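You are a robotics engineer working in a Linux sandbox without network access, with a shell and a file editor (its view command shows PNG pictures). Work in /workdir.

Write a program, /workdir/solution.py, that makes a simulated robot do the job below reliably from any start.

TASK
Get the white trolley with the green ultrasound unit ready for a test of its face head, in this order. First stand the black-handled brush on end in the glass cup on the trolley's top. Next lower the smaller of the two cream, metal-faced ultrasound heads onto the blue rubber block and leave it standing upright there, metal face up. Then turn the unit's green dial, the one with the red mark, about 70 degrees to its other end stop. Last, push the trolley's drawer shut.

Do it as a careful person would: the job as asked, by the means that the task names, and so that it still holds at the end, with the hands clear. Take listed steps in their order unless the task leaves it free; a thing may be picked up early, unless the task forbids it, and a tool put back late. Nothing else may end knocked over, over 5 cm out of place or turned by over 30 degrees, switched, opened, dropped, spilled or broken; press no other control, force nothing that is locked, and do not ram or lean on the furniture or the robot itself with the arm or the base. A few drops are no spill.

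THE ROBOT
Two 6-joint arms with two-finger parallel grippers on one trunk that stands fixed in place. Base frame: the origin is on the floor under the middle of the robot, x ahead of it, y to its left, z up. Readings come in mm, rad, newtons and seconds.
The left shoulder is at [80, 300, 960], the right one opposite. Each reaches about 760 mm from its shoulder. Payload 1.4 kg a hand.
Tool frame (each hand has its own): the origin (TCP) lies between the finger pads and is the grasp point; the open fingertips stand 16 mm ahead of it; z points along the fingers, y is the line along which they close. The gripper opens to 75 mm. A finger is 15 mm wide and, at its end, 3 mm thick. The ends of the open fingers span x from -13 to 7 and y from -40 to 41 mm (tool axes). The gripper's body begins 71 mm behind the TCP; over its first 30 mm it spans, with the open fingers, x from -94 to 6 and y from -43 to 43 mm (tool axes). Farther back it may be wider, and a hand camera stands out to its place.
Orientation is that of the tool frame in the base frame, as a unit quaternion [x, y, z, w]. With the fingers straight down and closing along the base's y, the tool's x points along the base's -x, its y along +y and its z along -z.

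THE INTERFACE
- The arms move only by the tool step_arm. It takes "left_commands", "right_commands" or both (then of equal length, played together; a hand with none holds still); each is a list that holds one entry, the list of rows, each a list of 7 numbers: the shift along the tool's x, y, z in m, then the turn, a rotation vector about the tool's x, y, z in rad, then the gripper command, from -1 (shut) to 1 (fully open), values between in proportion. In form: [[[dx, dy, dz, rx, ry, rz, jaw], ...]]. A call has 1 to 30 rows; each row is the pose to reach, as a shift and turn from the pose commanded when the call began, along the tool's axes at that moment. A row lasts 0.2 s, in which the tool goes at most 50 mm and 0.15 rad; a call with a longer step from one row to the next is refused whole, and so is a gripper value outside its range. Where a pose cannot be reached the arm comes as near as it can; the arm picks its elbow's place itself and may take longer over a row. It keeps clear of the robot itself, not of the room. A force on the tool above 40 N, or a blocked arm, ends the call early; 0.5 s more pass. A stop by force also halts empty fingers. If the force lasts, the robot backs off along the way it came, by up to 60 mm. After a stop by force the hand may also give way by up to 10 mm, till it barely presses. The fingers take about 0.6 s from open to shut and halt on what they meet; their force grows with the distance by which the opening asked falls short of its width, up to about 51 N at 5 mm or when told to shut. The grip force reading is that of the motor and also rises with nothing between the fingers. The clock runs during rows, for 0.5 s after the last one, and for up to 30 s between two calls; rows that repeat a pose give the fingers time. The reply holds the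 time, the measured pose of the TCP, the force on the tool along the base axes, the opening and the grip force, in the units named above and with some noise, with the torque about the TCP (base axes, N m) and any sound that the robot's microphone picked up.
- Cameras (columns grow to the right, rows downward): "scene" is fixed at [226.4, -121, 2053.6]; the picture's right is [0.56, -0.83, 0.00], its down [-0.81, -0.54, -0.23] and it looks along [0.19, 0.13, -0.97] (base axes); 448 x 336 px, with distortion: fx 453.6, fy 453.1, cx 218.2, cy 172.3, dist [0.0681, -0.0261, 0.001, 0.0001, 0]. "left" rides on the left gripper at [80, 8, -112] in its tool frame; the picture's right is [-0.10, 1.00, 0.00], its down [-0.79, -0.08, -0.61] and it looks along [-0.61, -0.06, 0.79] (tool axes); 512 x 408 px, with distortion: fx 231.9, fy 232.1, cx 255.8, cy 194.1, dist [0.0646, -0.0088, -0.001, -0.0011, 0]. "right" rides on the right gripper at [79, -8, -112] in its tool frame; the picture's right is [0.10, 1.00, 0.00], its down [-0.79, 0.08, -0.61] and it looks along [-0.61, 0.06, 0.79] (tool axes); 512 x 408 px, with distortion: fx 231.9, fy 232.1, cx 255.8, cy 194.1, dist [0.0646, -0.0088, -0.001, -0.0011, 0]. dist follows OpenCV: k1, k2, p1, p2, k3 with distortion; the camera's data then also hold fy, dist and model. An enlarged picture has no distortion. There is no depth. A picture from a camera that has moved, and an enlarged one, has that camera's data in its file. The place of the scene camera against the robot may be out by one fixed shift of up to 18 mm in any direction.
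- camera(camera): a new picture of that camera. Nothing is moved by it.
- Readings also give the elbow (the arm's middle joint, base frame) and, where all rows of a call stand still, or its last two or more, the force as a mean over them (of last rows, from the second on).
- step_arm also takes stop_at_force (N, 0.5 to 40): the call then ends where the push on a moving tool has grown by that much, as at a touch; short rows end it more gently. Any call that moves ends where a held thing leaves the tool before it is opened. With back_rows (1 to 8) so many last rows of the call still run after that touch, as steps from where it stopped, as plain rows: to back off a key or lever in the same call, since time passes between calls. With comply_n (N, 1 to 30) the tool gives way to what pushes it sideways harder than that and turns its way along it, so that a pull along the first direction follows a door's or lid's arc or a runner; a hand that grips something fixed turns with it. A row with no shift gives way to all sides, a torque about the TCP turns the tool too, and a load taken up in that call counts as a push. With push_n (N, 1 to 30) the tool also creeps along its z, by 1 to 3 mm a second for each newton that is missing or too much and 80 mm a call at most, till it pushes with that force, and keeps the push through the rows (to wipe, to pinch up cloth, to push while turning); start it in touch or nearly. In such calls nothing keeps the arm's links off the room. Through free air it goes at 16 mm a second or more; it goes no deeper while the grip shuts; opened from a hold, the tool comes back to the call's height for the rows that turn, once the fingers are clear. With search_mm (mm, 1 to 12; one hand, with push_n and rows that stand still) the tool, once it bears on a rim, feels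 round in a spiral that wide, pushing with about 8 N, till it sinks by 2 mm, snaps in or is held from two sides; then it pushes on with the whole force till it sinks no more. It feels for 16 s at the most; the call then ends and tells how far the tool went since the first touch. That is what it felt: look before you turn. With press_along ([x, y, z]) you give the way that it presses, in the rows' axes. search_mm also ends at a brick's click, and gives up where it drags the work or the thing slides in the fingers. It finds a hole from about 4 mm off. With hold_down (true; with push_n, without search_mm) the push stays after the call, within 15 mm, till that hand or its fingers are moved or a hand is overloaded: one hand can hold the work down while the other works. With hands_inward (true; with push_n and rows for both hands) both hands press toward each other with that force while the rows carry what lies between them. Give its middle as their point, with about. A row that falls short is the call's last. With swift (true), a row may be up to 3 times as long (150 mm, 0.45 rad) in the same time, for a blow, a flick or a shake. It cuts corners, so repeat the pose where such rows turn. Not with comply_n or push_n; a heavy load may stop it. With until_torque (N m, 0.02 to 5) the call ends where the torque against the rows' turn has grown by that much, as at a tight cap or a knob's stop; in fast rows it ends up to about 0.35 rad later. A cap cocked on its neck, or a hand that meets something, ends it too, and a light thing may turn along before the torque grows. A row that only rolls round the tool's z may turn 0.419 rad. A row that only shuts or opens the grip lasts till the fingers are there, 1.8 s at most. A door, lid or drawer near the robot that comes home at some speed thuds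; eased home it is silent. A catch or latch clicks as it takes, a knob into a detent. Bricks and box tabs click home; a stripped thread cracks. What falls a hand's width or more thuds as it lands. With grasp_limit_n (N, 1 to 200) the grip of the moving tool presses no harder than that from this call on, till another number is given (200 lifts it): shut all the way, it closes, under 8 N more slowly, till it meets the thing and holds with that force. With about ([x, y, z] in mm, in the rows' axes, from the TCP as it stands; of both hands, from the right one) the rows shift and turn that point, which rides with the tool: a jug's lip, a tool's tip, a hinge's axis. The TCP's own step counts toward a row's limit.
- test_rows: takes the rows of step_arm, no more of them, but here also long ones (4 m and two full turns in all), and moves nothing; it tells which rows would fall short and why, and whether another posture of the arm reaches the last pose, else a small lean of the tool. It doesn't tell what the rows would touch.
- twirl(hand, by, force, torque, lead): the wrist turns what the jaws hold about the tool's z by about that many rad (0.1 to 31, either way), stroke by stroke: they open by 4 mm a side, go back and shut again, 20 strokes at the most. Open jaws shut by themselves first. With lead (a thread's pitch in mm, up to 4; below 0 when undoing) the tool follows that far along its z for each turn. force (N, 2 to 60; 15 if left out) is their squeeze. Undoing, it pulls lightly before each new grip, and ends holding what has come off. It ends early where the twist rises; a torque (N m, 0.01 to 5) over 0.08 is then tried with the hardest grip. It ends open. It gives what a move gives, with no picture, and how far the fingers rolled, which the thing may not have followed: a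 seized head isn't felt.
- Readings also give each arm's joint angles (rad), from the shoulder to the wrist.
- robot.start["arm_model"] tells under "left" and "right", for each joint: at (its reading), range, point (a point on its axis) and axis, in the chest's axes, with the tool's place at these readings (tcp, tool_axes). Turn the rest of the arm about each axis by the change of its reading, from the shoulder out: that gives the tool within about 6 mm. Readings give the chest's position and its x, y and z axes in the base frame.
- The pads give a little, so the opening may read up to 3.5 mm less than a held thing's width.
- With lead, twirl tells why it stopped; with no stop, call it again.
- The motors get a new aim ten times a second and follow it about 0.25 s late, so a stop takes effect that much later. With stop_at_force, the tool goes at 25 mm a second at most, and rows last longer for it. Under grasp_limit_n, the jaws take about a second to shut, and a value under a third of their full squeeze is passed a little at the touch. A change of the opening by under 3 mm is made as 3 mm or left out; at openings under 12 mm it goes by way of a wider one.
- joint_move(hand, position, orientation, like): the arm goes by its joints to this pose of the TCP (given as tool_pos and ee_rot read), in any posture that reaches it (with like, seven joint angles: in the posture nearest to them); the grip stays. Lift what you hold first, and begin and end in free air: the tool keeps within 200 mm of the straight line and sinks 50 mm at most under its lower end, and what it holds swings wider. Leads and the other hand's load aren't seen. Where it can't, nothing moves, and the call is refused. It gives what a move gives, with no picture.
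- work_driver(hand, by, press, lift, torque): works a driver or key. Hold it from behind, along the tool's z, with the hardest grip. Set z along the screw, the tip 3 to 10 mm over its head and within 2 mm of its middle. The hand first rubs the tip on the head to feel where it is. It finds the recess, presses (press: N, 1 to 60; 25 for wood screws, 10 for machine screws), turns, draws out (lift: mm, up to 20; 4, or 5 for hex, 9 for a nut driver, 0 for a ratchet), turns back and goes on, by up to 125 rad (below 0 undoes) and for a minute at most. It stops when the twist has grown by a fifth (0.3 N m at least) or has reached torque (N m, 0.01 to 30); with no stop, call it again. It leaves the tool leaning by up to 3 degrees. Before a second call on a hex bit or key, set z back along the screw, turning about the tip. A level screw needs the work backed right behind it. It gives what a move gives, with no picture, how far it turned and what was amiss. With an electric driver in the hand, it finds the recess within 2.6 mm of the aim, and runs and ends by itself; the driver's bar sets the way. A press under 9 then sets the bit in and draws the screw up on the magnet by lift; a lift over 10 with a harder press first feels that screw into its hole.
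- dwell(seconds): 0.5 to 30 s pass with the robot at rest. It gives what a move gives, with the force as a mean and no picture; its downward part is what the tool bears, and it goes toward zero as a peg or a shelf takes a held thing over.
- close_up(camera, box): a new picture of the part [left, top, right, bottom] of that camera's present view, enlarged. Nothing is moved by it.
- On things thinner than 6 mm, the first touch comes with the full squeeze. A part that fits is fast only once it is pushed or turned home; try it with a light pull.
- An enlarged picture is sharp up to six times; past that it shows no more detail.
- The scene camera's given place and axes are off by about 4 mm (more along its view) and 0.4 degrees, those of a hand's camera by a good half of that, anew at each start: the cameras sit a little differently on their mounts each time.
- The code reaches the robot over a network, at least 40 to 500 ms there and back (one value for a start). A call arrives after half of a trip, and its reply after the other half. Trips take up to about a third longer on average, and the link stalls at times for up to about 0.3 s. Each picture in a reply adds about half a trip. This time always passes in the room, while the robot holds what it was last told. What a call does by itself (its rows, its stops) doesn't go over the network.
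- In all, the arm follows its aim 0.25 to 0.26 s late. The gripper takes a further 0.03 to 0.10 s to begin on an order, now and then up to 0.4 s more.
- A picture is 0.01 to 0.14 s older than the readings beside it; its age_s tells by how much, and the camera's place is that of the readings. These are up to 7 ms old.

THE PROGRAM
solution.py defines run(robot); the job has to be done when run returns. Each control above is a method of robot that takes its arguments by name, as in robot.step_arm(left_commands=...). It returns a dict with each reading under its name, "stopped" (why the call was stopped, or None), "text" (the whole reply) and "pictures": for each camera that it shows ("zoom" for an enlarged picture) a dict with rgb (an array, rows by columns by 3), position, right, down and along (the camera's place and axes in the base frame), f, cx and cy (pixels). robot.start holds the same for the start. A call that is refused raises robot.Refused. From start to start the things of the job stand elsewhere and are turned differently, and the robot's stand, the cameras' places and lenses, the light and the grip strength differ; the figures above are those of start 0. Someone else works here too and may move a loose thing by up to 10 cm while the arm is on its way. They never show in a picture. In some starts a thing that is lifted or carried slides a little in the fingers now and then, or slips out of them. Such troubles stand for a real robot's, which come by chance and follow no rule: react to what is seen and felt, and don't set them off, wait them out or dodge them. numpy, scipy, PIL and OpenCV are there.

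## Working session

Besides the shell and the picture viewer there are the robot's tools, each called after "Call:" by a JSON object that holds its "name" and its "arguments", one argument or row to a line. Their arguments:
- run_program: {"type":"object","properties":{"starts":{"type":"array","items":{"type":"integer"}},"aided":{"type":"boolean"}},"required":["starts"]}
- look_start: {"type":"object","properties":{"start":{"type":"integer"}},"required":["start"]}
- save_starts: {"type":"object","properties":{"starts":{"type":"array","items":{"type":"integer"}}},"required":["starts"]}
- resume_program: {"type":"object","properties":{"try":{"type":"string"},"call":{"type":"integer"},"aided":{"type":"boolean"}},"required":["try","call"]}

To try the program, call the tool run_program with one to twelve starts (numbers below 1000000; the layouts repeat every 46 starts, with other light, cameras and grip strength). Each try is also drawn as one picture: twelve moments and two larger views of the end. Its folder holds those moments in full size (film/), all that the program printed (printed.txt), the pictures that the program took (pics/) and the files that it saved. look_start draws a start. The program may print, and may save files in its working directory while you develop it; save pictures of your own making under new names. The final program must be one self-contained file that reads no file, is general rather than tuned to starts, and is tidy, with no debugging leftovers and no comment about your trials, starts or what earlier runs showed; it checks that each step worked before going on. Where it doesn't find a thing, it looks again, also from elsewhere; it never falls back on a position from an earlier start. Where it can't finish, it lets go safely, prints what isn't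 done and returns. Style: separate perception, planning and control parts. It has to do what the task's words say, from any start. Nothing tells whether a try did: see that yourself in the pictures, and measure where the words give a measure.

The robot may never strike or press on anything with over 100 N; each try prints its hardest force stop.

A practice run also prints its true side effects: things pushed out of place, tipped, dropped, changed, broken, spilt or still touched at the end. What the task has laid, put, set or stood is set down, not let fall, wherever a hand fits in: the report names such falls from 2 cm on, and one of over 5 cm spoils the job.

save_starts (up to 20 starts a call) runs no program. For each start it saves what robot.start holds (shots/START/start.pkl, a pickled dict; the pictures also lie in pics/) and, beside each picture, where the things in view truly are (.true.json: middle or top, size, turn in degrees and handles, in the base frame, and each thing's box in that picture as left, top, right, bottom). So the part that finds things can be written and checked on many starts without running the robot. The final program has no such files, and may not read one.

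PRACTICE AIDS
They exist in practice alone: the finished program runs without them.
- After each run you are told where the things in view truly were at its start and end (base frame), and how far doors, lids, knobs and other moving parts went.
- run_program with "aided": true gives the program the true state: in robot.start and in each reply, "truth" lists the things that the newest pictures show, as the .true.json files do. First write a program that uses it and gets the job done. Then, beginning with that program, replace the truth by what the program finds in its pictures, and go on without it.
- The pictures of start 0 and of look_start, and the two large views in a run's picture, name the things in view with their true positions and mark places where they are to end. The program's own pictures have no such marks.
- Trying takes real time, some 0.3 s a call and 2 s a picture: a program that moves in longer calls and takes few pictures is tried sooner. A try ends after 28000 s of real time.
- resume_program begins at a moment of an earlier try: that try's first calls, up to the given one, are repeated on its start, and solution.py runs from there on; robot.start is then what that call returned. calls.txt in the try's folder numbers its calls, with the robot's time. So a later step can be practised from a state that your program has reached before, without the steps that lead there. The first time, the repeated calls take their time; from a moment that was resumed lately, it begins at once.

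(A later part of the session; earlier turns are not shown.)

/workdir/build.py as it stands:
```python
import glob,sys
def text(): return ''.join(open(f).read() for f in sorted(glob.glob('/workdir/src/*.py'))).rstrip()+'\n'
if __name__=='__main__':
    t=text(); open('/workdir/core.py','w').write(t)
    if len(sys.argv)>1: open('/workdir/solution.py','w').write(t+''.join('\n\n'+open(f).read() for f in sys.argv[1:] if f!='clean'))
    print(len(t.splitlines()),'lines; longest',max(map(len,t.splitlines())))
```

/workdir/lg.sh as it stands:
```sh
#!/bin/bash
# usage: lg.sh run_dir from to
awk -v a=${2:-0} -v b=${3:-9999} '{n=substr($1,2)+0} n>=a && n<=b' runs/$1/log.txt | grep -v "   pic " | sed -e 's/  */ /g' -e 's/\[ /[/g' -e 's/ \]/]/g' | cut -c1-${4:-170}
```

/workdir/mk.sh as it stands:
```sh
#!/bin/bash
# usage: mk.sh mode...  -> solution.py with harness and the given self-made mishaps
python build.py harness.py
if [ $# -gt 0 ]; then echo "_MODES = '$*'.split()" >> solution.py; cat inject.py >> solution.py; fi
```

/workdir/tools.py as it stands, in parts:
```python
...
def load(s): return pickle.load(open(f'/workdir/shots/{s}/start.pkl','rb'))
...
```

```bash
cd /workdir && for s in 100 107 108 113 120 130; do echo "== $s"; grep "find_standing\|pinch_brush\|review_head\|find_mark\|PRINT" runs/021_start$s/log.txt | sed -e 's/  */ /g' | cut -c1-150 | head -16; done
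```

```text
== 100
[40] pinch_brush bd0 Plan(c2.4 clr15 p[ 86.2 5.7 783.8] z[-17.1 33.8 -92.5]) 31.2s
[59] find_standing_brush Match(v[-6.69, -5.0, 16.9, 32.15] z774 s[76 99 99 61] f[38 89 93 72] e2929) 2.3s
[80] review_head off 10.3 lean 1.9 5.5s
[85] review_head off 4.7 lean 0.4 3.9s
[88] review_head off 5.5 lean 0.4 6.2s
[96] find_mark -0.62 
[112] find_mark 0.59 
[126] PRINT The job is done.
[129] PRINT calls 129 pics 62 467s
== 107
[39] pinch_brush bd1 Plan(c1.7 clr11 p[-19.5 11.2 783.2] z[ 34.7 15.3 -92.5]) 40.0s
[49] find_standing_brush Match(v[-18.2, -0.06, 23.18, -3.27] z930 s[98 99 99 68] f[87 85 38 78] e4443) 
[71] review_head off 3.0 lean 2.5 7.7s
[75] review_head off 3.0 lean 0.9 6.4s
[78] review_head off 3.8 lean 1.0 4.4s
[86] find_mark -0.61 
[103] find_mark -0.13 
[117] find_mark 0.38 
[131] find_mark 0.61 
[141] PRINT The job is done.
[144] PRINT calls 144 pics 63 519s
== 108
[37] pinch_brush bd1 Plan(c1.5 clr12 p[ 4.3 8.3 783.2] z[ 34. 16.7 -92.5]) 38.8s
[46] find_standing_brush Match(v[22.22, -21.8, -19.46, 14.26] z922 s[99 99 99 69] f[97 82 19 78] e4597) 2.8s
[77] review_head off 1.5 lean 1.6 7.3s
[80] review_head off 2.7 lean 3.6 6.0s
[84] review_head off 1.7 lean 0.4 5.5s
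[87] review_head off 1.6 lean 2.6 5.9s
[94] find_mark -0.61 
[109] find_mark -0.11 
[117] PRINT Setback: the left arm was stopped: stopped in row 3 (left hand): the held thing left the tool; the commanded pose is now the measured one
[123] find_mark -0.11 
[138] find_mark 0.61 
[148] PRINT The job is done.
[151] PRINT calls 151 pics 66 532s
== 113
[40] pinch_brush bd0 Plan(c2.5 clr18 p[ 89.5 4.5 782.8] z[ 2.1 34.1 -94. ]) 32.1s
[53] find_standing_brush Match(v[7.3, -13.97, -8.99, 22.52] z774 s[99 99 99 64] f[45 79 89 72] e3770) 2.4s
[77] review_head off 2.0 lean 0.3 5.9s
[80] review_head off 1.5 lean 0.7 7.1s
[87] find_mark -0.58 
[103] find_mark 0.60 
[118] PRINT The job is done.
[121] PRINT calls 121 pics 56 472s
== 120
[41] pinch_brush bd0 Plan(c5.4 clr33 p[ 84.7 3.3 782.9] z[ 0.2 50. -86.6]) 32.6s
[48] PRINT Setback: the right arm was stopped: stopped in row 3 (right hand): the held thing left the tool; the commanded pose is now the measured one
[53] find_standing_brush Match(v[-7.03, -30.07, -2.42, 20.96] z774 s[75 99 99 56] f[39 82 72 71] e3245) 2.9s
[74] review_head off 7.3 lean 1.7 4.5s
[77] review_head off 6.6 lean 1.5 5.2s
[85] find_mark -0.56 
[102] find_mark 0.61 
[115] PRINT Setback: the drawer is not shut
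[130] PRINT Setback: the drawer is not shut
[147] PRINT Setback: the drawer is not shut
[164] PRINT Setback: the drawer is not shut
[181] PRINT Setback: the drawer is not shut
[198] PRINT Setback: the drawer is not shut
[215] PRINT Setback: the drawer is not shut
[228] PRINT Setback: the right arm was stopped: stopped in row 10 (right hand): the force on the tool passed its limit at 40 N (the readings are from 
[240] PRINT Setback: the right arm was stopped: stopped in row 10 (right hand): the force on the tool passed its limit at 40 N (the readings are from 
== 130
[41] pinch_brush bd0 Plan(c2.1 clr19 p[ 82.2 6.5 782.8] z[ 0.2 34.2 -94. ]) 32.7s
[51] find_standing_brush Match(v[-2.31, -21.38, -1.91, 23.16] z774 s[70 99 99 56] f[43 91 96 74] e3137) 2.0s
[71] review_head off 9.2 lean 2.2 5.3s
[74] review_head off 11.8 lean 2.1 4.2s
[82] find_mark -0.54 
[99] find_mark 0.60 
[114] PRINT The job is done.
[117] PRINT calls 117 pics 54 443s
```

```bash
cd /workdir && ./lg.sh 021_start120 41 54 | grep -v "align\|plan_view"; echo; ./lg.sh 021_start108 100 140 | grep -v "align\|plan_view\|settle"; echo;  ./lg.sh 021_start130 60 80 | grep -v "align\|plan_view\|settle"
```

```text
[41] TRUE mask brush ((36, -9, 827), 2, 1)
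[41] line right at [82.8 -16.1 838.9] miss [-0.6 -1.4 -11.5] [-1.1 0.5 0.] w11.4 F[5.6 -0.4 -1.2] 5.3s
[41] pinch_brush bd0 Plan(c5.4 clr33 p[84.7 3.3 782.9] z[0.2 50. -86.6]) 32.6s
[42] TRUE mask brush ((-194, -117, 894), 71, 31)
[43] TRUE mask brush ((-254, 217, 983), 107, 81)
[44] TRUE mask brush ((-240, 223, 961), 98, 79)
[44] travel right at [-238.3 218.6 1008.4] miss [1. 0.5 0.2] [-0.1 -0.1 -0.2] w11.4 F[-5.4 -4.6 -1.1] dq [0. 0.3 0.6 0.5 0.1 -0.1] 27.7s
[46] find_held Match(v[1.33, -0.23, -0.68, -0.0] z884 s[80 9 99 31] f[73 0 46 72] e595) 
[46] find_cup Match(v[-249.73, 195.83] z765 s[53 47 47] f[72 99 55] e661) 
[47] TRUE mask brush ((-239, 211, 856), 98, 79)
[48] REPLY stopped in row 3 (right hand): the held thing left the tool; the commanded pose is now the measured one None []
[48] TRUE mask brush ((-243, 221, 850), 85, 95)
[48] TRUE stick cup ((-240, 201, 810), -90, 0)
[48] PRINT Setback: the right arm was stopped: stopped in row 3 (right hand): the held thing left the tool; the commanded pose is now the measured one
[49] grip (28.0,) right at [-240.7 208.8 901.2] w27.9 F[0.5 -0.1 0.8] 
[53] find_standing_brush Match(v[-7.03, -30.07, -2.42, 20.96] z774 s[75 99 99 56] f[39 82 72 71] e3245) 2.9s

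[100] line left at [163.6 33.7 853.5] miss [0.6 -1.4 1.8] [-0. -0.5 -0.2] w35.8 F[2. -1.7 -0.9] 2.6s
[101] TRUE ultrasound unit head dial 0.2
[101] grip (0, 25) left at [163.9 34.4 852.6] w22.0 F[-7.9 0.9 3.9] 2.8s
[102] TRUE ultrasound unit head dial 28.9
[102] line left at [161. 31.5 855.4] miss [-2.3 -3.6 0.1] [0.3 0.3 0.5] w22.0 F[-6.3 -0.4 0.1] 6.9s
[103] grip (36.0,) left at [162. 35.4 854.7] w36.0 F[-1.2 -0.2 -0.5] 2.0s
[104] TRUE ultrasound unit head dial 28.8
[104] line left at [141. -3.2 855.4] miss [-1. 0.6 -7.4] [0. 0.7 0.1] w36.0 F[7.4 0. -1.9] 3.3s
[109] find_mark -0.11 
[109] plan_dial Plan(c6.1 clr7 p[142.3 -3.9 863.5] z[46.7 86.6 -17.7]) 
[109] plan_dial None 
[110] grip (36.0,) left at [141.2 -2.6 855.9] w36.0 F[7.5 -0.7 -2.6] 
[111] travel left at [134. -16.1 851.6] miss [0.6 0.7 5.1] [-0.2 -0.2 -0.1] w36.0 F[2.5 -0.5 0.2] dq [-0.1 -1.2 -1.1 -0.5 -0.1 -0.7] 3.8s
[113] line left at [153.2 16.1 851.3] miss [1.1 0. 1.5] [0. -0.4 -0.2] w36.0 F[-5.9 0.1 3.4] 4.1s
[115] line left at [163.3 34.6 851.8] miss [0.4 -0.6 0.] [0. -0.2 -0.1] w36.0 F[-6.3 1.4 3.2] 2.9s
[116] TRUE ultrasound unit head dial 28.7
[116] grip (0, 25) left at [162.7 34.1 852.1] w21.4 F[-9.8 0.7 3.] 3.4s
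[117] REPLY stopped in row 3 (left hand): the held thing left the tool; the commanded pose is now the measured one None []
[117] TRUE ultrasound unit head dial 28.3
[117] PRINT Setback: the left arm was stopped: stopped in row 3 (left hand): the held thing left the tool; the commanded pose is now the measured one
[118] TRUE ultrasound unit head dial 28.9
[118] grip (28.0,) left at [159.3 33. 825.] w28.1 F[-3.4 0.4 -0.5] 2.9s
[123] find_mark -0.11 
[123] plan_dial Plan(c6.1 clr7 p[137.7 -2.3 873.9] z[54. 76.6 -34.9]) 
[123] plan_dial None 
[124] grip (36.0,) left at [132.3 -9.3 815.3] w36.0 F[7.2 -0.7 -5.] 2.2s
[126] travel left at [122.5 -13.8 845.7] miss [-0.1 0. 1.1] [0.1 -0.3 -0.] w36.0 F[0.3 0.6 1.7] dq [-0. 0.1 -0.1 0.5 0.1 -0.3] 5.8s
[128] line left at [147.5 16.5 848.9] miss [0.8 1.2 0.] [-0.1 0.4 0.5] w36.0 F[-6.2 1.2 3.4] 4.4s
[130] line left at [161. 32.4 852.7] miss [0.3 0.2 1.4] [-0.1 -0.2 -0.1] w36.0 F[-7.3 0.5 3.8] 3.0s
[131] TRUE ultrasound unit head dial 29.0
[131] grip (0, 25) left at [160.9 32.2 850.1] w22.8 F[-4.3 -0.1 1.1] 3.2s
[132] REPLY None click []
[132] TRUE ultrasound unit head dial 70.0
[132] line left at [163.6 32.8 857.6] miss [1.6 0.7 -0.6] [-0.5 -0.4 -0.3] w22.8 F[-8.3 1.1 1.1] 9.4s
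[133] grip (36.0,) left at [162.9 32.9 858.] w35.8 F[-8.4 1.7 -0.1] 2.4s
[134] TRUE ultrasound unit head dial 69.9
[134] line left at [136.6 -1.3 863.1] miss [-1.1 1. -10.7] [0.3 1.3 0.1] w35.8 F[7.7 -1.3 -2.1] 3.2s
[138] find_mark 0.61 
[140] find_drawer Match(v[102.17] z708 s[99 99] f[97 99] e151) 
[140] plan_drawer Plan(c1.8 clr20 p[-51.9 -33.4 713.] z[43.3 75. -50.]) 
[140] plan_drawer Plan(c1.4 clr33 p[-154. -36.3 709.1] z[25. 93.3 -25.9]) 

[60] line right at [-117.5 18.8 878.8] miss [-0.1 1.7 0.3] [-0. -0. -0.1] w70.4 F[-2.9 -3.1 -0.1] 4.8s
[61] grip (0, 35) right at [-117.4 19.6 879.7] w48.8 F[-2.4 -2.6 0.7] 3.3s
[62] TRUE face ultrasound head ((-120, 16, 885), 172, 2)
[62] line right at [-119.4 15.8 931.1] miss [-1.9 -2.3 -10.4] [-1.9 0.3 -0.4] w48.8 F[0.5 0.8 -4.5] 4.6s
[63] find_held Match(v[3.49, 0.17, -1.23, 0.04] z816 s[91 74 70] f[99 98 72] e2984) 
[64] TRUE face ultrasound head ((-122, 6, 887), 172, 1)
[65] TRUE face ultrasound head ((-118, 9, 895), 172, 2)
[65] line right at [-118.2 6.8 940.9] miss [1.8 -0.9 -2.1] [-0.1 -0.4 -0.3] w48.8 F[-2.3 -0.5 -2.7] 8.1s
[66] TRUE face ultrasound head ((-231, 97, 899), 142, 3)
[67] TRUE face ultrasound head ((-230, 98, 897), 142, 2)
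[67] line right at [-230.5 95.7 944.1] miss [-0.3 1.3 1.1] [0.1 0.2 -0.] w48.8 F[-2.1 -2.8 -0.4] 11.3s
[68] travel left at [-412.5 146.9 996.5] miss [-0.8 -0.3 -0.8] [0.1 0. 0.2] w75.1 F[2.3 2.3 1.3] dq [-0.1 0.3 0.4 0.2 -0.1 -0.1] 5.4s
[71] find_held Match(v[-0.68, -3.43, 4.7, -0.04] z827 s[91 43 90] f[95 64 61] e2113) 
[71] find_block Match(v[-228.17, 95.35, -0.0] z765 s[50] f[81] e570) 
[71] review_head off 9.2 lean 2.2 5.3s
[72] TRUE face ultrasound head ((-229, 102, 870), 142, 2)
[72] line right at [-230.9 98.7 917.5] miss [-0.2 3.2 4.6] [0.6 -0.2 -0.3] w48.8 F[-0.1 1.5 1.4] 7.4s
[74] find_held Match(v[-0.25, -0.11, 0.49, 0.01] z799 s[91 37 89] f[95 58 62] e2002) 
[74] find_block Match(v[-230.81, 95.17, 0.02] z765 s[31] f[76] e471) 
[74] review_head off 11.8 lean 2.1 4.2s
[75] TRUE face ultrasound head ((-229, 105, 870), 142, 0)
[75] grip (70.0,) right at [-230.8 100.2 917.5] w69.7 F[2.8 3.3 1.1] 5.6s
[79] find_head Match(v[-228.59, 105.7] z801 s[99 99 122] f[96 87 68] e5718) 
```

```bash
cd /workdir && python - <<'E'
import pickle,numpy as np
np.set_printoptions(precision=4,suppress=True,linewidth=200)
rec=pickle.load(open('runs/021_start108/rec.pkl','rb'))
for k in range(115,127):
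    n,kw,r=rec[k]
    if n=='close_up': continue
    rows=np.array(kw.get('left_commands',[[[0]*7]])[0])
    print(k,n,len(rows),rows[-1],r['left_tool_pos'],r['left_grip_width'],r['left_wrist_force'],r['time'],r['stopped'])
print(rec[117][2]['text'][:900]); print(np.array(rec[117][1]['left_commands'][0])[:5])
E
```

```text
115 step_arm 8 [-0.0002 -0.0001  0.022   0.0008  0.0007  0.0005 -0.04  ] [752.6, 354.1, 868.1] 36.0 [-6.3, 1.4, 3.2] 255.6 None
116 step_arm 3 [ 0.  0.  0.  0.  0.  0. -1.] [751.8, 353.7, 868.4] 21.4 [-9.8, 0.7, 3.0] 257.4 None
117 step_arm 15 [ 0.0075 -0.0042  0.0037 -0.2808 -0.0108  0.4518 -1.    ] [751.7, 353.3, 855.3] 0.0 [0.1, -0.2, -0.6] 258.9 stopped in row 3 (left hand): the held thing left the tool; the commanded pose is now the measured one
118 step_arm 3 [ 0.      0.      0.      0.      0.      0.     -0.2533] [750.4, 352.3, 841.6] 28.1 [-3.4, 0.4, -0.5] 260.3 None
119 step_arm 9 [ 0.0003  0.0093 -0.058  -0.0192  0.0066  0.0426 -0.2533] [723.9, 305.2, 830.9] 28.1 [5.1, 0.0, -4.2] 262.8 None
124 step_arm 3 [ 0.    0.    0.    0.    0.    0.   -0.04] [723.5, 305.2, 830.6] 36.0 [7.2, -0.7, -5.0] 265.7 None
125 joint_move 1 [0 0 0 0 0 0 0] [723.5, 305.2, 830.6] 36.0 [6.3, -1.3, -3.8] 266.6 None
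126 step_arm 10 [-0.0084 -0.0128 -0.0114  0.059   0.1826 -0.1099 -0.04  ] [711.3, 300.5, 861.2] 36.0 [0.3, 0.6, 1.7] 270.1 None
time: 258.9
left_tool_pos: [751.7, 353.3, 855.3]
left_ee_rot: [-0.67, 0.127, -0.245, 0.689]
left_wrist_force: [0.1, -0.2, -0.6]
left_torque: [-0.08, -0.14, 0.04]
left_grip_width: 0.0
left_finger_force: 0.0
left_joint angles: [0.117, 1.604, 0.0, 0.737, -0.948, 2.723, 1.564]
left_elbow: [342.0, 266.9, 950.8]
right_tool_pos: [263.0, -419.4, 1038.3]
right_ee_rot: [-0.173, 0.982, -0.033, 0.063]
right_wrist_force: [0.8, 1.1, -2.6]
right_torque: [0.0, -0.03, -0.02]
right_grip_width: 75.0
right_finger_force: 0.1
right_joint angles: [-0.414, -0.131, 0.0, 1.705, 1.424, 1.555, -0.761]
right_elbow: [46.9, -294.0, 1221.8]
left joints allow a turn about the tool's z of: [1.396, -0.349]
chest position: [-0.1, 0.0, 959.9]
chest axes: [[1.0, 0.0, 0.0], [0.0, 1.0, 0.0], [0.0, 0.0, 1.0]]
stopped in row 3 (left hand): the held thing left the tool; the commanded pose is now the measured one
[[ 0.0017 -0.0055  0.      0.002  -0.0002 -0.007  -1.    ]
 [ 0.0011 -0.0055  0.0008 -0.0194 -0.0064  0.0292 -1.    ]
 [ 0.0006 -0.0055  0.0017 -0.0485 -0.0127  0.0789 -1.    ]
 [ 0.0009 -0.0058  0.0018 -0.0788 -0.0159  0.129  -1.    ]
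 [ 0.0013 -0.0059  0.0021 -0.1055 -0.0168  0.1731 -1.    ]]
```

```bash
cd /workdir && ./mk.sh topple under
```

```text
2047 lines; longest 120
```

Call:
{"name": "run_program", "arguments": {
  "starts": [101,103,117],
  "aided": true
}}

```text
start 101: the program ran to its end; ended at 350 s after 134 calls; force stops 0; side effects: face head tipped; picture: runs/022_start101/film.png
truly, at the start (base frame, mm): mask brush middle [546.0, -87.0, 770.0], turned -45.0 degrees; stick cup middle [489.0, 255.0, 810.0], turned -130.0 degrees; face ultrasound head middle [445.0, 16.0, 834.0], turned -34.0 degrees; test block middle [394.0, 148.0, 783.0], turned -138.0 degrees; ultrasound unit head dial middle [660.0, -146.0, 853.0], turned to 0.0 degrees (shut 0.0, open 70.0); white trolley drawer middle [505.0, -61.0, 671.0], slid to 100.0 (shut 0.0, open 270.0); lip wands box middle [548.0, 315.0, 796.0], turned -45.0 degrees; ultrasound unit power button middle [479.0, 48.0, 857.0], slid to -0.0 (shut 0.0, open 2.0); ultrasound unit start button middle [578.0, -51.0, 857.0], slid to -0.0 (shut 0.0, open 2.0); eye shield middle [426.0, 103.0, 654.0], turned -49.0 degrees; ultrasound unit cord middle [687.0, 326.0, 763.0]; body ultrasound head middle [598.0, 194.0, 1106.0], turned -135.0 degrees; gel pad sachet middle [556.0, -120.0, 651.0], turned -42.0 degrees; eye shield middle [379.0, 53.0, 654.0], turned -41.0 degrees; gel pad sachet middle [624.0, -188.0, 651.0], turned -42.0 degrees; gel pad sachet middle [489.0, -53.0, 651.0], turned -46.0 degrees
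truly, at the end (base frame, mm): mask brush middle [501.0, 270.0, 849.0], turned 47.0 degrees; stick cup middle [489.0, 255.0, 810.0], turned -129.0 degrees; face ultrasound head middle [346.0, -158.0, 668.0], turned -130.0 degrees; test block middle [394.0, 148.0, 783.0], turned -138.0 degrees; ultrasound unit head dial middle [660.0, -146.0, 853.0], turned to 0.0 degrees (shut 0.0, open 70.0); white trolley drawer middle [432.0, -133.0, 671.0], slid to 202.8 (shut 0.0, open 270.0); lip wands box middle [548.0, 315.0, 796.0], turned -45.0 degrees; body ultrasound head middle [598.0, 194.0, 1106.0], turned -135.0 degrees
truly, parts that move: ultrasound unit head dial turns from 0 (shut) to 70 (open) degrees: 0 at the start, 0 to 0 on the way, 0 at the end; white trolley drawer slides from 0 (shut) to 270 (open) mm: 100 at the start, 100 to 202.8 on the way, 202.8 at the end; ultrasound unit power button slides from 0 (shut) to 2 (open) mm: -0 at the start, -0 to -0 on the way, -0 at the end; ultrasound unit start button slides from 0 (shut) to 2 (open) mm: -0 at the start, -0 to -0 on the way, -0 at the end
Setback: the head is not in the fingers
Stopped: the head is out of reach. Not done: set the face head on the block; turn the dial; shut the drawer
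calls 134 pics 60 621s

start 103: the program ran to its end; ended at 377 s after 167 calls; force stops 1, the hardest at 40 N; side effects: none; picture: runs/022_start103/film.png
truly, at the start (base frame, mm): mask brush middle [541.0, -154.0, 770.0], turned 139.0 degrees; stick cup middle [476.0, 193.0, 810.0], turned -117.0 degrees; face ultrasound head middle [378.0, 11.0, 834.0], turned -135.0 degrees; test block middle [410.0, 99.0, 783.0], turned -135.0 degrees; ultrasound unit head dial middle [660.0, -217.0, 853.0], turned to 0.0 degrees (shut 0.0, open 70.0); white trolley drawer middle [505.0, -131.0, 671.0], slid to 100.0 (shut 0.0, open 270.0); lip wands box middle [548.0, 244.0, 796.0], turned -45.0 degrees; ultrasound unit start button middle [578.0, -122.0, 857.0], slid to -0.0 (shut 0.0, open 2.0); ultrasound unit power button middle [479.0, -23.0, 857.0], slid to -0.0 (shut 0.0, open 2.0); gel pad sachet middle [556.0, -191.0, 651.0], turned -42.0 degrees; gel pad sachet middle [489.0, -124.0, 651.0], turned -46.0 degrees; ultrasound unit cord middle [687.0, 255.0, 763.0]; gel pad sachet middle [624.0, -259.0, 651.0], turned -42.0 degrees; eye shield middle [426.0, 32.0, 654.0], turned -49.0 degrees; body ultrasound head middle [598.0, 124.0, 1106.0], turned -135.0 degrees; eye shield middle [379.0, -18.0, 654.0], turned -41.0 degrees
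truly, at the end (base frame, mm): mask brush middle [489.0, 207.0, 851.0], turned 42.0 degrees; stick cup middle [476.0, 193.0, 810.0], turned -117.0 degrees; face ultrasound head middle [410.0, 92.0, 870.0], turned -151.0 degrees; test block middle [410.0, 99.0, 783.0], turned -135.0 degrees; ultrasound unit head dial middle [660.0, -217.0, 853.0], turned to 70.0 degrees (shut 0.0, open 70.0); white trolley drawer middle [576.0, -61.0, 671.0], slid to -0.0 (shut 0.0, open 270.0); lip wands box middle [548.0, 244.0, 796.0], turned -45.0 degrees
truly, parts that move: ultrasound unit head dial turns from 0 (shut) to 70 (open) degrees: 0 at the start, 0 to 70 on the way, 70 at the end; white trolley drawer slides from 0 (shut) to 270 (open) mm: 100 at the start, -0 to 100 on the way, -0 at the end; ultrasound unit start button slides from 0 (shut) to 2 (open) mm: -0 at the start, -0 to -0 on the way, -0 at the end; ultrasound unit power button slides from 0 (shut) to 2 (open) mm: -0 at the start, -0 to -0 on the way, -0 at the end
Setback: the left arm was stopped: stopped in row 24 (left hand): the force on the tool passed its limit at 40 N (the readings are from after the stop); the commanded pose is now the measured one
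Setback: the head, as it was held, could not go onto the block
The job is done.
calls 166 pics 73 650s

start 117: the program ran to its end; ended at 1450 s after 401 calls; force stops 2, the hardest at 40 N; side effects: face head tipped; face head was dropped, not set down; face ultrasound head was let fall 7 cm into its place; picture: runs/022_start117/film.png
truly, at the start (base frame, mm): mask brush middle [499.0, -32.0, 770.0], turned -41.0 degrees; stick cup middle [477.0, 251.0, 810.0], turned -135.0 degrees; face ultrasound head middle [378.0, 81.0, 834.0], turned -135.0 degrees; test block middle [410.0, 170.0, 783.0], turned -135.0 degrees; ultrasound unit head dial middle [660.0, -146.0, 853.0], turned to 0.0 degrees (shut 0.0, open 70.0); white trolley drawer middle [505.0, -61.0, 671.0], slid to 100.0 (shut 0.0, open 270.0); lip wands box middle [548.0, 315.0, 796.0], turned -45.0 degrees; ultrasound unit power button middle [479.0, 48.0, 857.0], slid to -0.0 (shut 0.0, open 2.0); ultrasound unit start button middle [578.0, -51.0, 857.0], slid to -0.0 (shut 0.0, open 2.0); eye shield middle [426.0, 103.0, 654.0], turned -49.0 degrees; ultrasound unit cord middle [687.0, 326.0, 763.0]; body ultrasound head middle [598.0, 194.0, 1106.0], turned -135.0 degrees; gel pad sachet middle [556.0, -120.0, 651.0], turned -42.0 degrees; eye shield middle [379.0, 53.0, 654.0], turned -41.0 degrees; gel pad sachet middle [624.0, -188.0, 651.0], turned -42.0 degrees; gel pad sachet middle [489.0, -53.0, 651.0], turned -46.0 degrees
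truly, at the end (base frame, mm): mask brush middle [499.0, 249.0, 854.0], turned -13.0 degrees; stick cup middle [477.0, 251.0, 810.0], turned -135.0 degrees; face ultrasound head middle [337.0, 126.0, 823.0], turned -140.0 degrees; test block middle [410.0, 170.0, 783.0], turned -135.0 degrees; ultrasound unit head dial middle [662.0, -148.0, 853.0], turned to 0.0 degrees (shut 0.0, open 70.0); white trolley drawer middle [433.0, -133.0, 671.0], slid to 202.1 (shut 0.0, open 270.0); lip wands box middle [548.0, 315.0, 796.0], turned -45.0 degrees; body ultrasound head middle [596.0, 192.0, 1106.0], turned -134.0 degrees
truly, parts that move: ultrasound unit head dial turns from 0 (shut) to 70 (open) degrees: 0 at the start, 0 to 0 on the way, 0 at the end; white trolley drawer slides from 0 (shut) to 270 (open) mm: 100 at the start, 100 to 202.1 on the way, 202.1 at the end; ultrasound unit power button slides from 0 (shut) to 2 (open) mm: -0 at the start, -0 to -0 on the way, -0 at the end; ultrasound unit start button slides from 0 (shut) to 2 (open) mm: -0 at the start, -0 to -0 on the way, -0 at the end
Setback: the left arm was stopped: stopped in row 2 (left hand): the force on the tool passed its limit at 40 N (the readings are from after the stop); the commanded pose is now the measured one
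Setback: the left arm was stopped: stopped in row 7 (left hand): the force on the tool passed its limit at 40 N (the readings are from after the stop); the commanded pose is now the measured one
Setback: the head is out of reach
Stopped: the head was not found. Not done: set the face head on the block; turn the dial; shut the drawer
calls 400 pics 218 2589s
```

```bash
cd /workdir; for s in 101 103 117; do echo "== $s"; grep -n "INJECT\|PRINT\|REPLY" runs/022_start$s/log.txt | sed -e 's/  */ /g' | cut -c1-170; done; ./lg.sh 022_start101 24 134 150 | grep -v "align\|plan_view\|settle" | head -120
```

```text
== 101
64:[27] INJECT under
171:[86] INJECT topple
178:[90] REPLY None thud []
182:[90] PRINT Setback: the head is not in the fingers
253:[128] PRINT Stopped: the head is out of reach. Not done: set the face head on the block; turn the dial; shut the drawer
258:[134] PRINT calls 134 pics 60 621s
== 103
64:[27] INJECT under
175:[89] INJECT topple
176:[90] REPLY stopped in row 24 (left hand): the force on the tool passed its limit at 40 N (the readings are from after the stop); the commanded pose is now the measure
178:[90] PRINT Setback: the left arm was stopped: stopped in row 24 (left hand): the force on the tool passed its limit at 40 N (the readings are from after the stop); th
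192:[97] PRINT Setback: the head, as it was held, could not go onto the block
270:[141] REPLY None click []
298:[157] REPLY None click []
309:[163] PRINT The job is done.
312:[166] PRINT calls 166 pics 73 650s
== 117
64:[28] INJECT under
173:[90] INJECT topple
180:[95] REPLY stopped in row 2 (left hand): the force on the tool passed its limit at 40 N (the readings are from after the stop); the commanded pose is now the measured
181:[95] PRINT Setback: the left arm was stopped: stopped in row 2 (left hand): the force on the tool passed its limit at 40 N (the readings are from after the stop); the
183:[97] REPLY stopped in row 7 (left hand): the force on the tool passed its limit at 40 N (the readings are from after the stop); the commanded pose is now the measured
184:[97] PRINT Setback: the left arm was stopped: stopped in row 7 (left hand): the force on the tool passed its limit at 40 N (the readings are from after the stop); the
301:[151] PRINT Setback: the head is out of reach
780:[394] PRINT Stopped: the head was not found. Not done: set the face head on the block; turn the dial; shut the drawer
785:[400] PRINT calls 400 pics 218 2589s
[24] travel right at [37.9 -274.3 812.2] miss [0.3 -1.2 -0.1] [-0.1 0. 0.] w75.1 F[-1.6 3.2 0.6] dq [0.3 0.1 0.1 0.5 0. 0.5] 4.8s
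[27] find_drawer Match(v[101.07] z708 s[99 99] f[90 99] e886) 
[27] INJECT under
[30] find_lying_brush Match(v[88.13, 10.3, 6.28] z770 s[99 99 99 77] f[77 83 69 77] e1612) 
[30] plan_brush_drag Plan(c1.9 clr14 p[-7.7 -20.2 830.] z[43.3 75. -50.]) 
[30] plan_brush_drag Plan(c0.2 clr44 p[49.1 -19. 834.3] z[0. 64.3 -76.6]) 
[31] grip (0,) right at [36.6 -273. 813.1] w0.0 F[-1.1 3.5 1.3] 4.8s
[32] travel right at [50.6 -47.6 833.7] miss [1.5 1.4 -0.6] [0.1 -0.4 0.1] w0.0 F[-3.5 -1.4 1.1] dq [0. 0.3 0.3 0.2 0.2 -0.2] 5.7s
[33] line right at [49.2 -2.5 798.4] miss [0.1 -0.5 0.1] [-0.2 -0.1 0.1] w0.0 F[-3.9 -1.8 0.8] 2.7s
[34] line right at [47.5 -20.5 784.3] miss [-1.7 -1.5 -5.] [-0.7 0.4 0.1] w0.0 F[4.3 1.8 -2.4] 2.8s
[35] line right at [47.7 -20.6 778.9] miss [-1.4 -1.6 0.7] [-0. -0. 0.1] w0.0 F[-0.8 0.6 1.2] 2.1s
[36] TRUE mask brush ((47, 62, 770), 2, 0)
[36] line right at [49.8 44.7 779.5] miss [0.7 -0. 1.3] [0.1 -0.1 -0.1] w0.0 F[-4.7 -1.7 0.8] 7.7s
[37] line right at [48.1 -49.8 831.6] miss [-1. -0.8 -2.6] [-0.3 0.3 0.2] w0.0 F[3.4 2. -1.5] 4.2s
[40] find_lying_brush Match(v[86.7, 62.29, 6.3] z770 s[99 99 99 74] f[90 80 76 75] e2866) 
[40] plan_brush_shift None 
[40] plan_brush_drag Plan(c4.8 clr10 p[-36.1 -0.7 827.5] z[24.3 90.8 -34.2]) 
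[40] plan_brush_drag Plan(c0.5 clr23 p[37.7 -0.6 830.] z[0. 86.6 -50.]) 
[41] grip (0,) right at [48.7 -48.6 834.2] w0.0 F[4.3 1.5 -1.5] 6.1s
[42] travel right at [38.9 -3.4 830.3] miss [1.2 -0.3 0.3] [-0.2 0.1 -0.3] w0.0 F[0.7 -0.9 1.8] dq [-0.1 -0.1 -0. -0.4 -0.3 0.1] 2.8s
[45] find_lying_brush Match(v[87.78, 64.7, 0.07] z770 s[99 90 25 68] f[83 93 16 77] e3084) 
[45] plan_brush_drag Plan(c5.5 clr3 p[-18.4 -1.3 827.5] z[47. 81.4 -34.2]) 
[45] plan_brush_drag Plan(c0.4 clr22 p[28.9 -1.1 830.] z[0. 86.6 -50.]) 
[46] grip (0,) right at [39.1 -3.4 830.9] w0.0 F[0.5 -1.4 2.] 4.5s
[47] travel right at [29. -4.2 826.] miss [0.1 -1.1 -4.] [-0.7 0.2 0.1] w0.0 F[3.3 0.2 -2.7] dq [-0.1 -0.4 -0.3 -0.7 0. -0.3] 2.3s
[49] line right at [29.2 44.7 794.] miss [0.3 0.8 -0.] [0.1 0.3 -0.1] w0.0 F[-6.8 -2.4 3.3] 5.5s
[50] TRUE mask brush ((47, 62, 771), 2, 2)
[50] line right at [31.4 55.4 784.3] miss [2.5 3.5 7.3] [1.4 -0.3 0.] w0.0 F[-2. -1.6 1.4] 3.3s
[51] TRUE mask brush ((42, 8, 770), 3, 0)
[51] line right at [28.2 0.7 783.] miss [-0.7 2.8 4.] [1.2 -0.5 0.5] w0.0 F[3.4 3.1 1.4] 9.4s
[52] TRUE mask brush ((42, 6, 770), 3, 0)
[52] line right at [27.7 -3.1 822.9] miss [-1.3 -2. -7.1] [-0.4 0.3 0.1] w0.0 F[3.1 1.5 -4.5] 3.5s
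[55] find_lying_brush Match(v[82.51, 9.18, 0.06] z770 s[99 98 99 67] f[99 90 93 80] e4096) 
[56] grip (28.0,) right at [27.8 -3.2 823.5] w28.1 F[2.3 1.3 -2.4] 4.0s
[57] travel right at [80. -8.9 853.1] miss [1.4 -1. 1.4] [0.2 -0.1 0.1] w28.1 F[-6.9 -1.2 0.6] dq [-0.2 -0.2 -0.2 -0.1 -0.2 0.3] 8.1s
[58] find_lying_brush Match(v[82.2, 8.77, 0.07] z770 s[66 99 89 55] f[99 94 99 80] e3332) 
[59] line right at [78.8 1.1 802.7] miss [1.1 0.4 2.2] [0.2 -0.2 0.] w28.1 F[-0.1 -0.4 1.9] 3.2s
[60] find_lying_brush Match(v[81.78, 8.59, 0.06] z770 s[66 99 99 54] f[99 94 80 80] e3621) 
[61] line right at [77.9 2. 785.5] miss [0.8 -1.7 4.7] [-0.1 0.1 0.3] w28.1 F[-4.1 -2.1 3.3] 3.5s
[62] grip (15,) right at [78.6 2.9 784.4] w15.1 F[-0.8 -1.7 1.8] 
[63] line right at [79. 2.7 782.9] miss [1.9 -0.9 2.1] [-0.2 -0.2 -0.1] w14.8 F[-6.3 -2.4 4.2] 2.6s
[64] TRUE mask brush ((42, 5, 772), 3, 19)
[64] grip (0, 35) right at [79. 2.7 782.] w8.4 F[0.5 -0.6 4.8] 2.8s
[65] TRUE mask brush ((40, -8, 835), 3, 19)
[65] line right at [77.4 -10.3 846.2] miss [-0.5 -1.8 -5.5] [-0.4 0.2 -0.] w8.4 F[0.7 0.8 -2.2] 5.9s
[65] pinch_brush bd0 Plan(c2.3 clr15 p[77.8 4.2 782.8] z[-2.2 34.1 -94.]) 34.8s
[66] TRUE mask brush ((-160, -68, 922), 65, 35)
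[67] TRUE mask brush ((-237, 230, 968), 93, 76)
[67] travel right at [-236.3 225.1 1011.2] miss [-1.3 -0.7 3.3] [0.1 -0.1 -0.1] w8.4 F[-6.3 -7.8 -1.3] dq [-0.2 -0.3 0.2 -0.3 0.3 -0.] 27.6s
[69] find_held Match(v[12.16, -0.42, 0.41, 0.0] z876 s[99 12 22 58] f[79 80 28 78] e1435) 2.1s
[69] find_cup Match(v[-238.57, 217.55] z765 s[77 43 77] f[78 94 57] e1364) 
[70] TRUE mask brush ((-234, 221, 867), 93, 76)
[70] line right at [-236.1 217.3 910.6] miss [-0.6 -0.4 0.8] [-0.3 0. 0.1] w8.4 F[-1.6 -3.6 2.] 13.2s
[71] TRUE mask brush ((-237, 231, 849), 92, 63)
[71] TRUE stick cup ((-235, 212, 810), -84, 0)
[71] grip (28.0,) right at [-234.9 216.7 909.5] w28.4 F[-0.3 -0.4 1.7] 2.3s
[75] find_standing_brush Match(v[-2.1, -13.68, -2.86, 24.34] z774 s[97 99 99 67] f[42 78 93 71] e3819) 2.9s
[77] find_head Match(v[-95.54, 11.26] z765 s[99 99 108] f[95 81 68] e700) 
[77] plan_head Move(c0.7 right Plan(c0.6 clr22 p[-95.9 10. 878.2] z[21.2 79.1 -57.4]) Plan(c0.0 clr21 p[-257.2 13.4 957.2] z[41. 70.9 -57.4])) 
[78] grip (70.0,) right at [-228.5 156.9 916.] w70.2 F[3.6 3.8 -2.] 3.6s
[79] travel right at [-115.2 -57.5 927.] miss [-1.3 -0.2 0.1] [-0.2 -0.1 0.3] w70.2 F[1.9 3.7 0.2] dq [-0.2 0. -0.1 0.3 -0. -0.2] 7.7s
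[80] find_head Match(v[-95.39, 12.84] z765 s[93 99 108] f[99 90 61] e3050) 
[81] line right at [-105.3 -22.9 902.3] miss [-0.7 -1.3 0.] [-0.2 0. 0.1] w70.2 F[-3.6 -2.1 1.] 3.6s
[82] find_head Match(v[-95.81, 12.39] z765 s[91 99 104] f[99 93 62] e3386) 
[83] line right at [-96.5 10.5 877.6] miss [-0.3 -0.6 -0.5] [-0. -0. 0.1] w70.2 F[-3.6 -1.7 -0.3] 4.1s
[84] grip (0, 35) right at [-96.2 12.6 879.4] w48.4 F[-2.7 -0.5 1.2] 3.8s
[85] TRUE face ultrasound head ((-97, 5, 882), 12, 3)
[85] line right at [-96. 7.3 927.6] miss [0.1 -5.8 -13.5] [-2.2 0.2 0.4] w48.4 F[0. 0.8 -3.9] 5.5s
[86] find_held Match(v[3.5, -0.32, -2.97, -0.01] z813 s[84 73 67] f[99 99 59] e2285) 
[86] INJECT topple
[87] TRUE face ultrasound head ((-59, 16, 832), 12, 24)
[87] line right at [-40. 20.2 873.1] miss [-0.7 -4.1 -6.] [-1.5 0.1 -0.3] w48.4 F[-6.9 -1.2 -0.5] 10.4s
[88] TRUE face ultrasound head ((-52, 28, 828), -28, 34)
[88] grip (68.4,) right at [-39.2 20.3 873.] w68.7 F[-4.6 -1.8 -1.5] 2.7s
[89] TRUE face ultrasound head ((-52, -52, 697), 128, 74)
[89] line right at [-38. 1.1 887.7] miss [-0.3 -0.3 -1.6] [-0.3 0. 0.1] w68.4 F[4.1 2.8 -0.6] 4.6s
[90] REPLY None thud []
[90] TRUE face ultrasound head ((-43, -81, 668), -85, 85)
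[90] TRUE white trolley drawer 100.2
[90] grip (0,) right at [-39.1 -1. 885.8] w0.0 F[2.9 1.6 -0.4] 4.9s
[90] PRINT Setback: the head is not in the fingers
[91] grip (28.0,) right at [-39.4 -1. 885.8] w28.1 F[3.1 2.1 -1.6] 
[95] find_head Match(v[-226.45, 264.08] z765 s[91 99 105] f[36 40 56] e626) 
[95] find_fallen_head Match(v[-192.97, 345.83, 4.42] z780 s[99 99 128] f[67 6 63] e812) 9.3s
[96] travel right at [-66.6 -131. 978.1] miss [-0.5 -0.9 -3.3] [-0.4 0.4 0.1] w28.1 F[2.3 1.2 -1.1] dq [0. -0.4 0.2 0.1 0.1 -0.2] 18.0s
[99] find_head Match(v[-224.23, 266.48] z765 s[95 99 108] f[49 26 55] e418) 
[99] find_fallen_head Match(v[-187.35, 361.72, 4.3] z780 s[99 99 124] f[67 0 65] e783) 9.5s
[100] travel right at [84.6 -417.4 1040.2] miss [-0.6 0.9 0.8] [-0.1 -0.2 0.1] w28.1 F[-0.1 0.6 -1.3] dq [-0.4 0.2 -0. 0. 0.2 -0.2] 18.8s
[101] travel left at [-115.2 -131.8 908.9] miss [2. -0.9 2.7] [-0.2 -0.6 -0.2] w75.1 F[-0.9 3. 0.7] dq [0. -0.2 0.2 0.2 -0. -0.1] 10.0s
[104] find_head Match(v[272.67, 14.21] z765 s[99 99 117] f[99 0 44] e351) 
[104] find_fallen_head Match(v[-34.74, -79.76, 6.32] z665 s[99 99 101] f[91 58 66] e2767) 9.5s
[104] plan_head None 
[104] plan_drawer_pull Plan(c1.0 clr16 p[-80. -134.6 806.] z[0. -0. -100.]) 
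[104] plan_drawer_pull Plan(c1.1 clr18 p[-40. -134.6 806.] z[0. -0. -100.]) 
[105] grip (0,) left at [-114.9 -130.9 906.9] w0.0 F[-2.2 3.3 -0.6] 18.0s
[106] travel left at [-79.6 -85.3 808.4] miss [0.4 -0.8 2.4] [0. -0. -0.] w0.0 F[0.5 -1. -0.4] dq [-0.1 -0.1 0.4 0.5 -0. 0.1] 9.2s
[107] line left at [-80.6 -83.9 732.3] miss [-0.6 0.7 1.3] [-0. -0.3 0.2] w0.0 F[-0.3 -0.1 1.5] 3.5s
[108] TRUE face ultrasound head ((-43, -125, 668), -85, 85)
[108] TRUE white trolley drawer 148.4
[108] line left at [-82.7 -149.9 731.8] miss [-2.7 11.6 0.8] [1.8 0.6 0.6] w0.0 F[-2.3 6.1 1.3] 6.5s
[109] line left at [-82.6 -128.6 801.3] miss [-2.6 1.4 -4.7] [0.2 0.7 0.1] w0.0 F[-0.3 -0.1 -1.9] 5.0s
[112] find_drawer Match(v[150.98] z708 s[99 99] f[88 99] e935) 
[115] find_fallen_head Match(v[-32.55, -126.55, 0.08] z665 s[76 83 74] f[98 65 58] e1986) 9.6s
[115] plan_head None 
[115] plan_drawer_pull Plan(c0.7 clr21 p[-80. -183.5 806.] z[0. -0. -100.]) 
[115] plan_drawer_pull Plan(c0.6 clr18 p[40. -183.5 806.] z[0. -0. -100.]) 
[116] travel left at [-511.4 170.1 1040.7] miss [-2.3 -0.3 1.3] [0.4 0.1 0.3] w0.0 F[4.2 0.5 3.8] dq [0.3 0.4 0.1 -0. 0.2 0.1] 22.4s
[117] grip (0,) right at [84.6 -418.1 1042.4] w0.0 F[-1.8 0.8 -2.2] 2.9s
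[118] travel right at [41.3 -133.5 806.8] miss [1.3 1. 0.8] [0.4 -0. -0.] w0.0 F[-5.1 -2.4 1.] dq [-0.2 -0.1 0. 0.2 0.1 -0.1] 4.7s
[119] line right at [39.8 -135.2 731.1] miss [-0.2 -0.7 0.1] [0.2 0. -0.2] w0.0 F[0.4 0. 1.6] 3.5s
[120] TRUE face ultrasound head ((-44, -181, 668), -85, 85)
[120] TRUE white trolley drawer 202.8
[120] line right at [38.3 -199.1 727.8] miss [-1.7 11.4 -3.2] [2.3 0.3 0.2] w0.0 F[4.4 4.2 -3.7] 9.2s
[121] line right at [39.7 -180.5 805.1] miss [-0.3 -1.4 -0.9] [-0.5 0.1 0.1] w0.0 F[0. -0.3 -2.3] 6.2s
[125] find_drawer Match(v[204.56] z708 s[99 99] f[96 98] e664) 
[128] find_fallen_head Match(v[-32.07, -181.38, 0.1] z665 s[99 99 116] f[91 64 56] e2286) 9.3s
[128] plan_head None 
[128] PRINT Stopped: the head is out of reach. Not done: set the face head on the block; turn the dial; shut the drawer
[129] grip (28.0,) left at [-512.1 170.2 1040.6] w28.1 F[3.1 -0.3 1.3] 14.0s
[131] grip (28.0,) right at [39.8 -181.2 805.1] w28.1 F[-0.1 -0.7 -2.3] 
```

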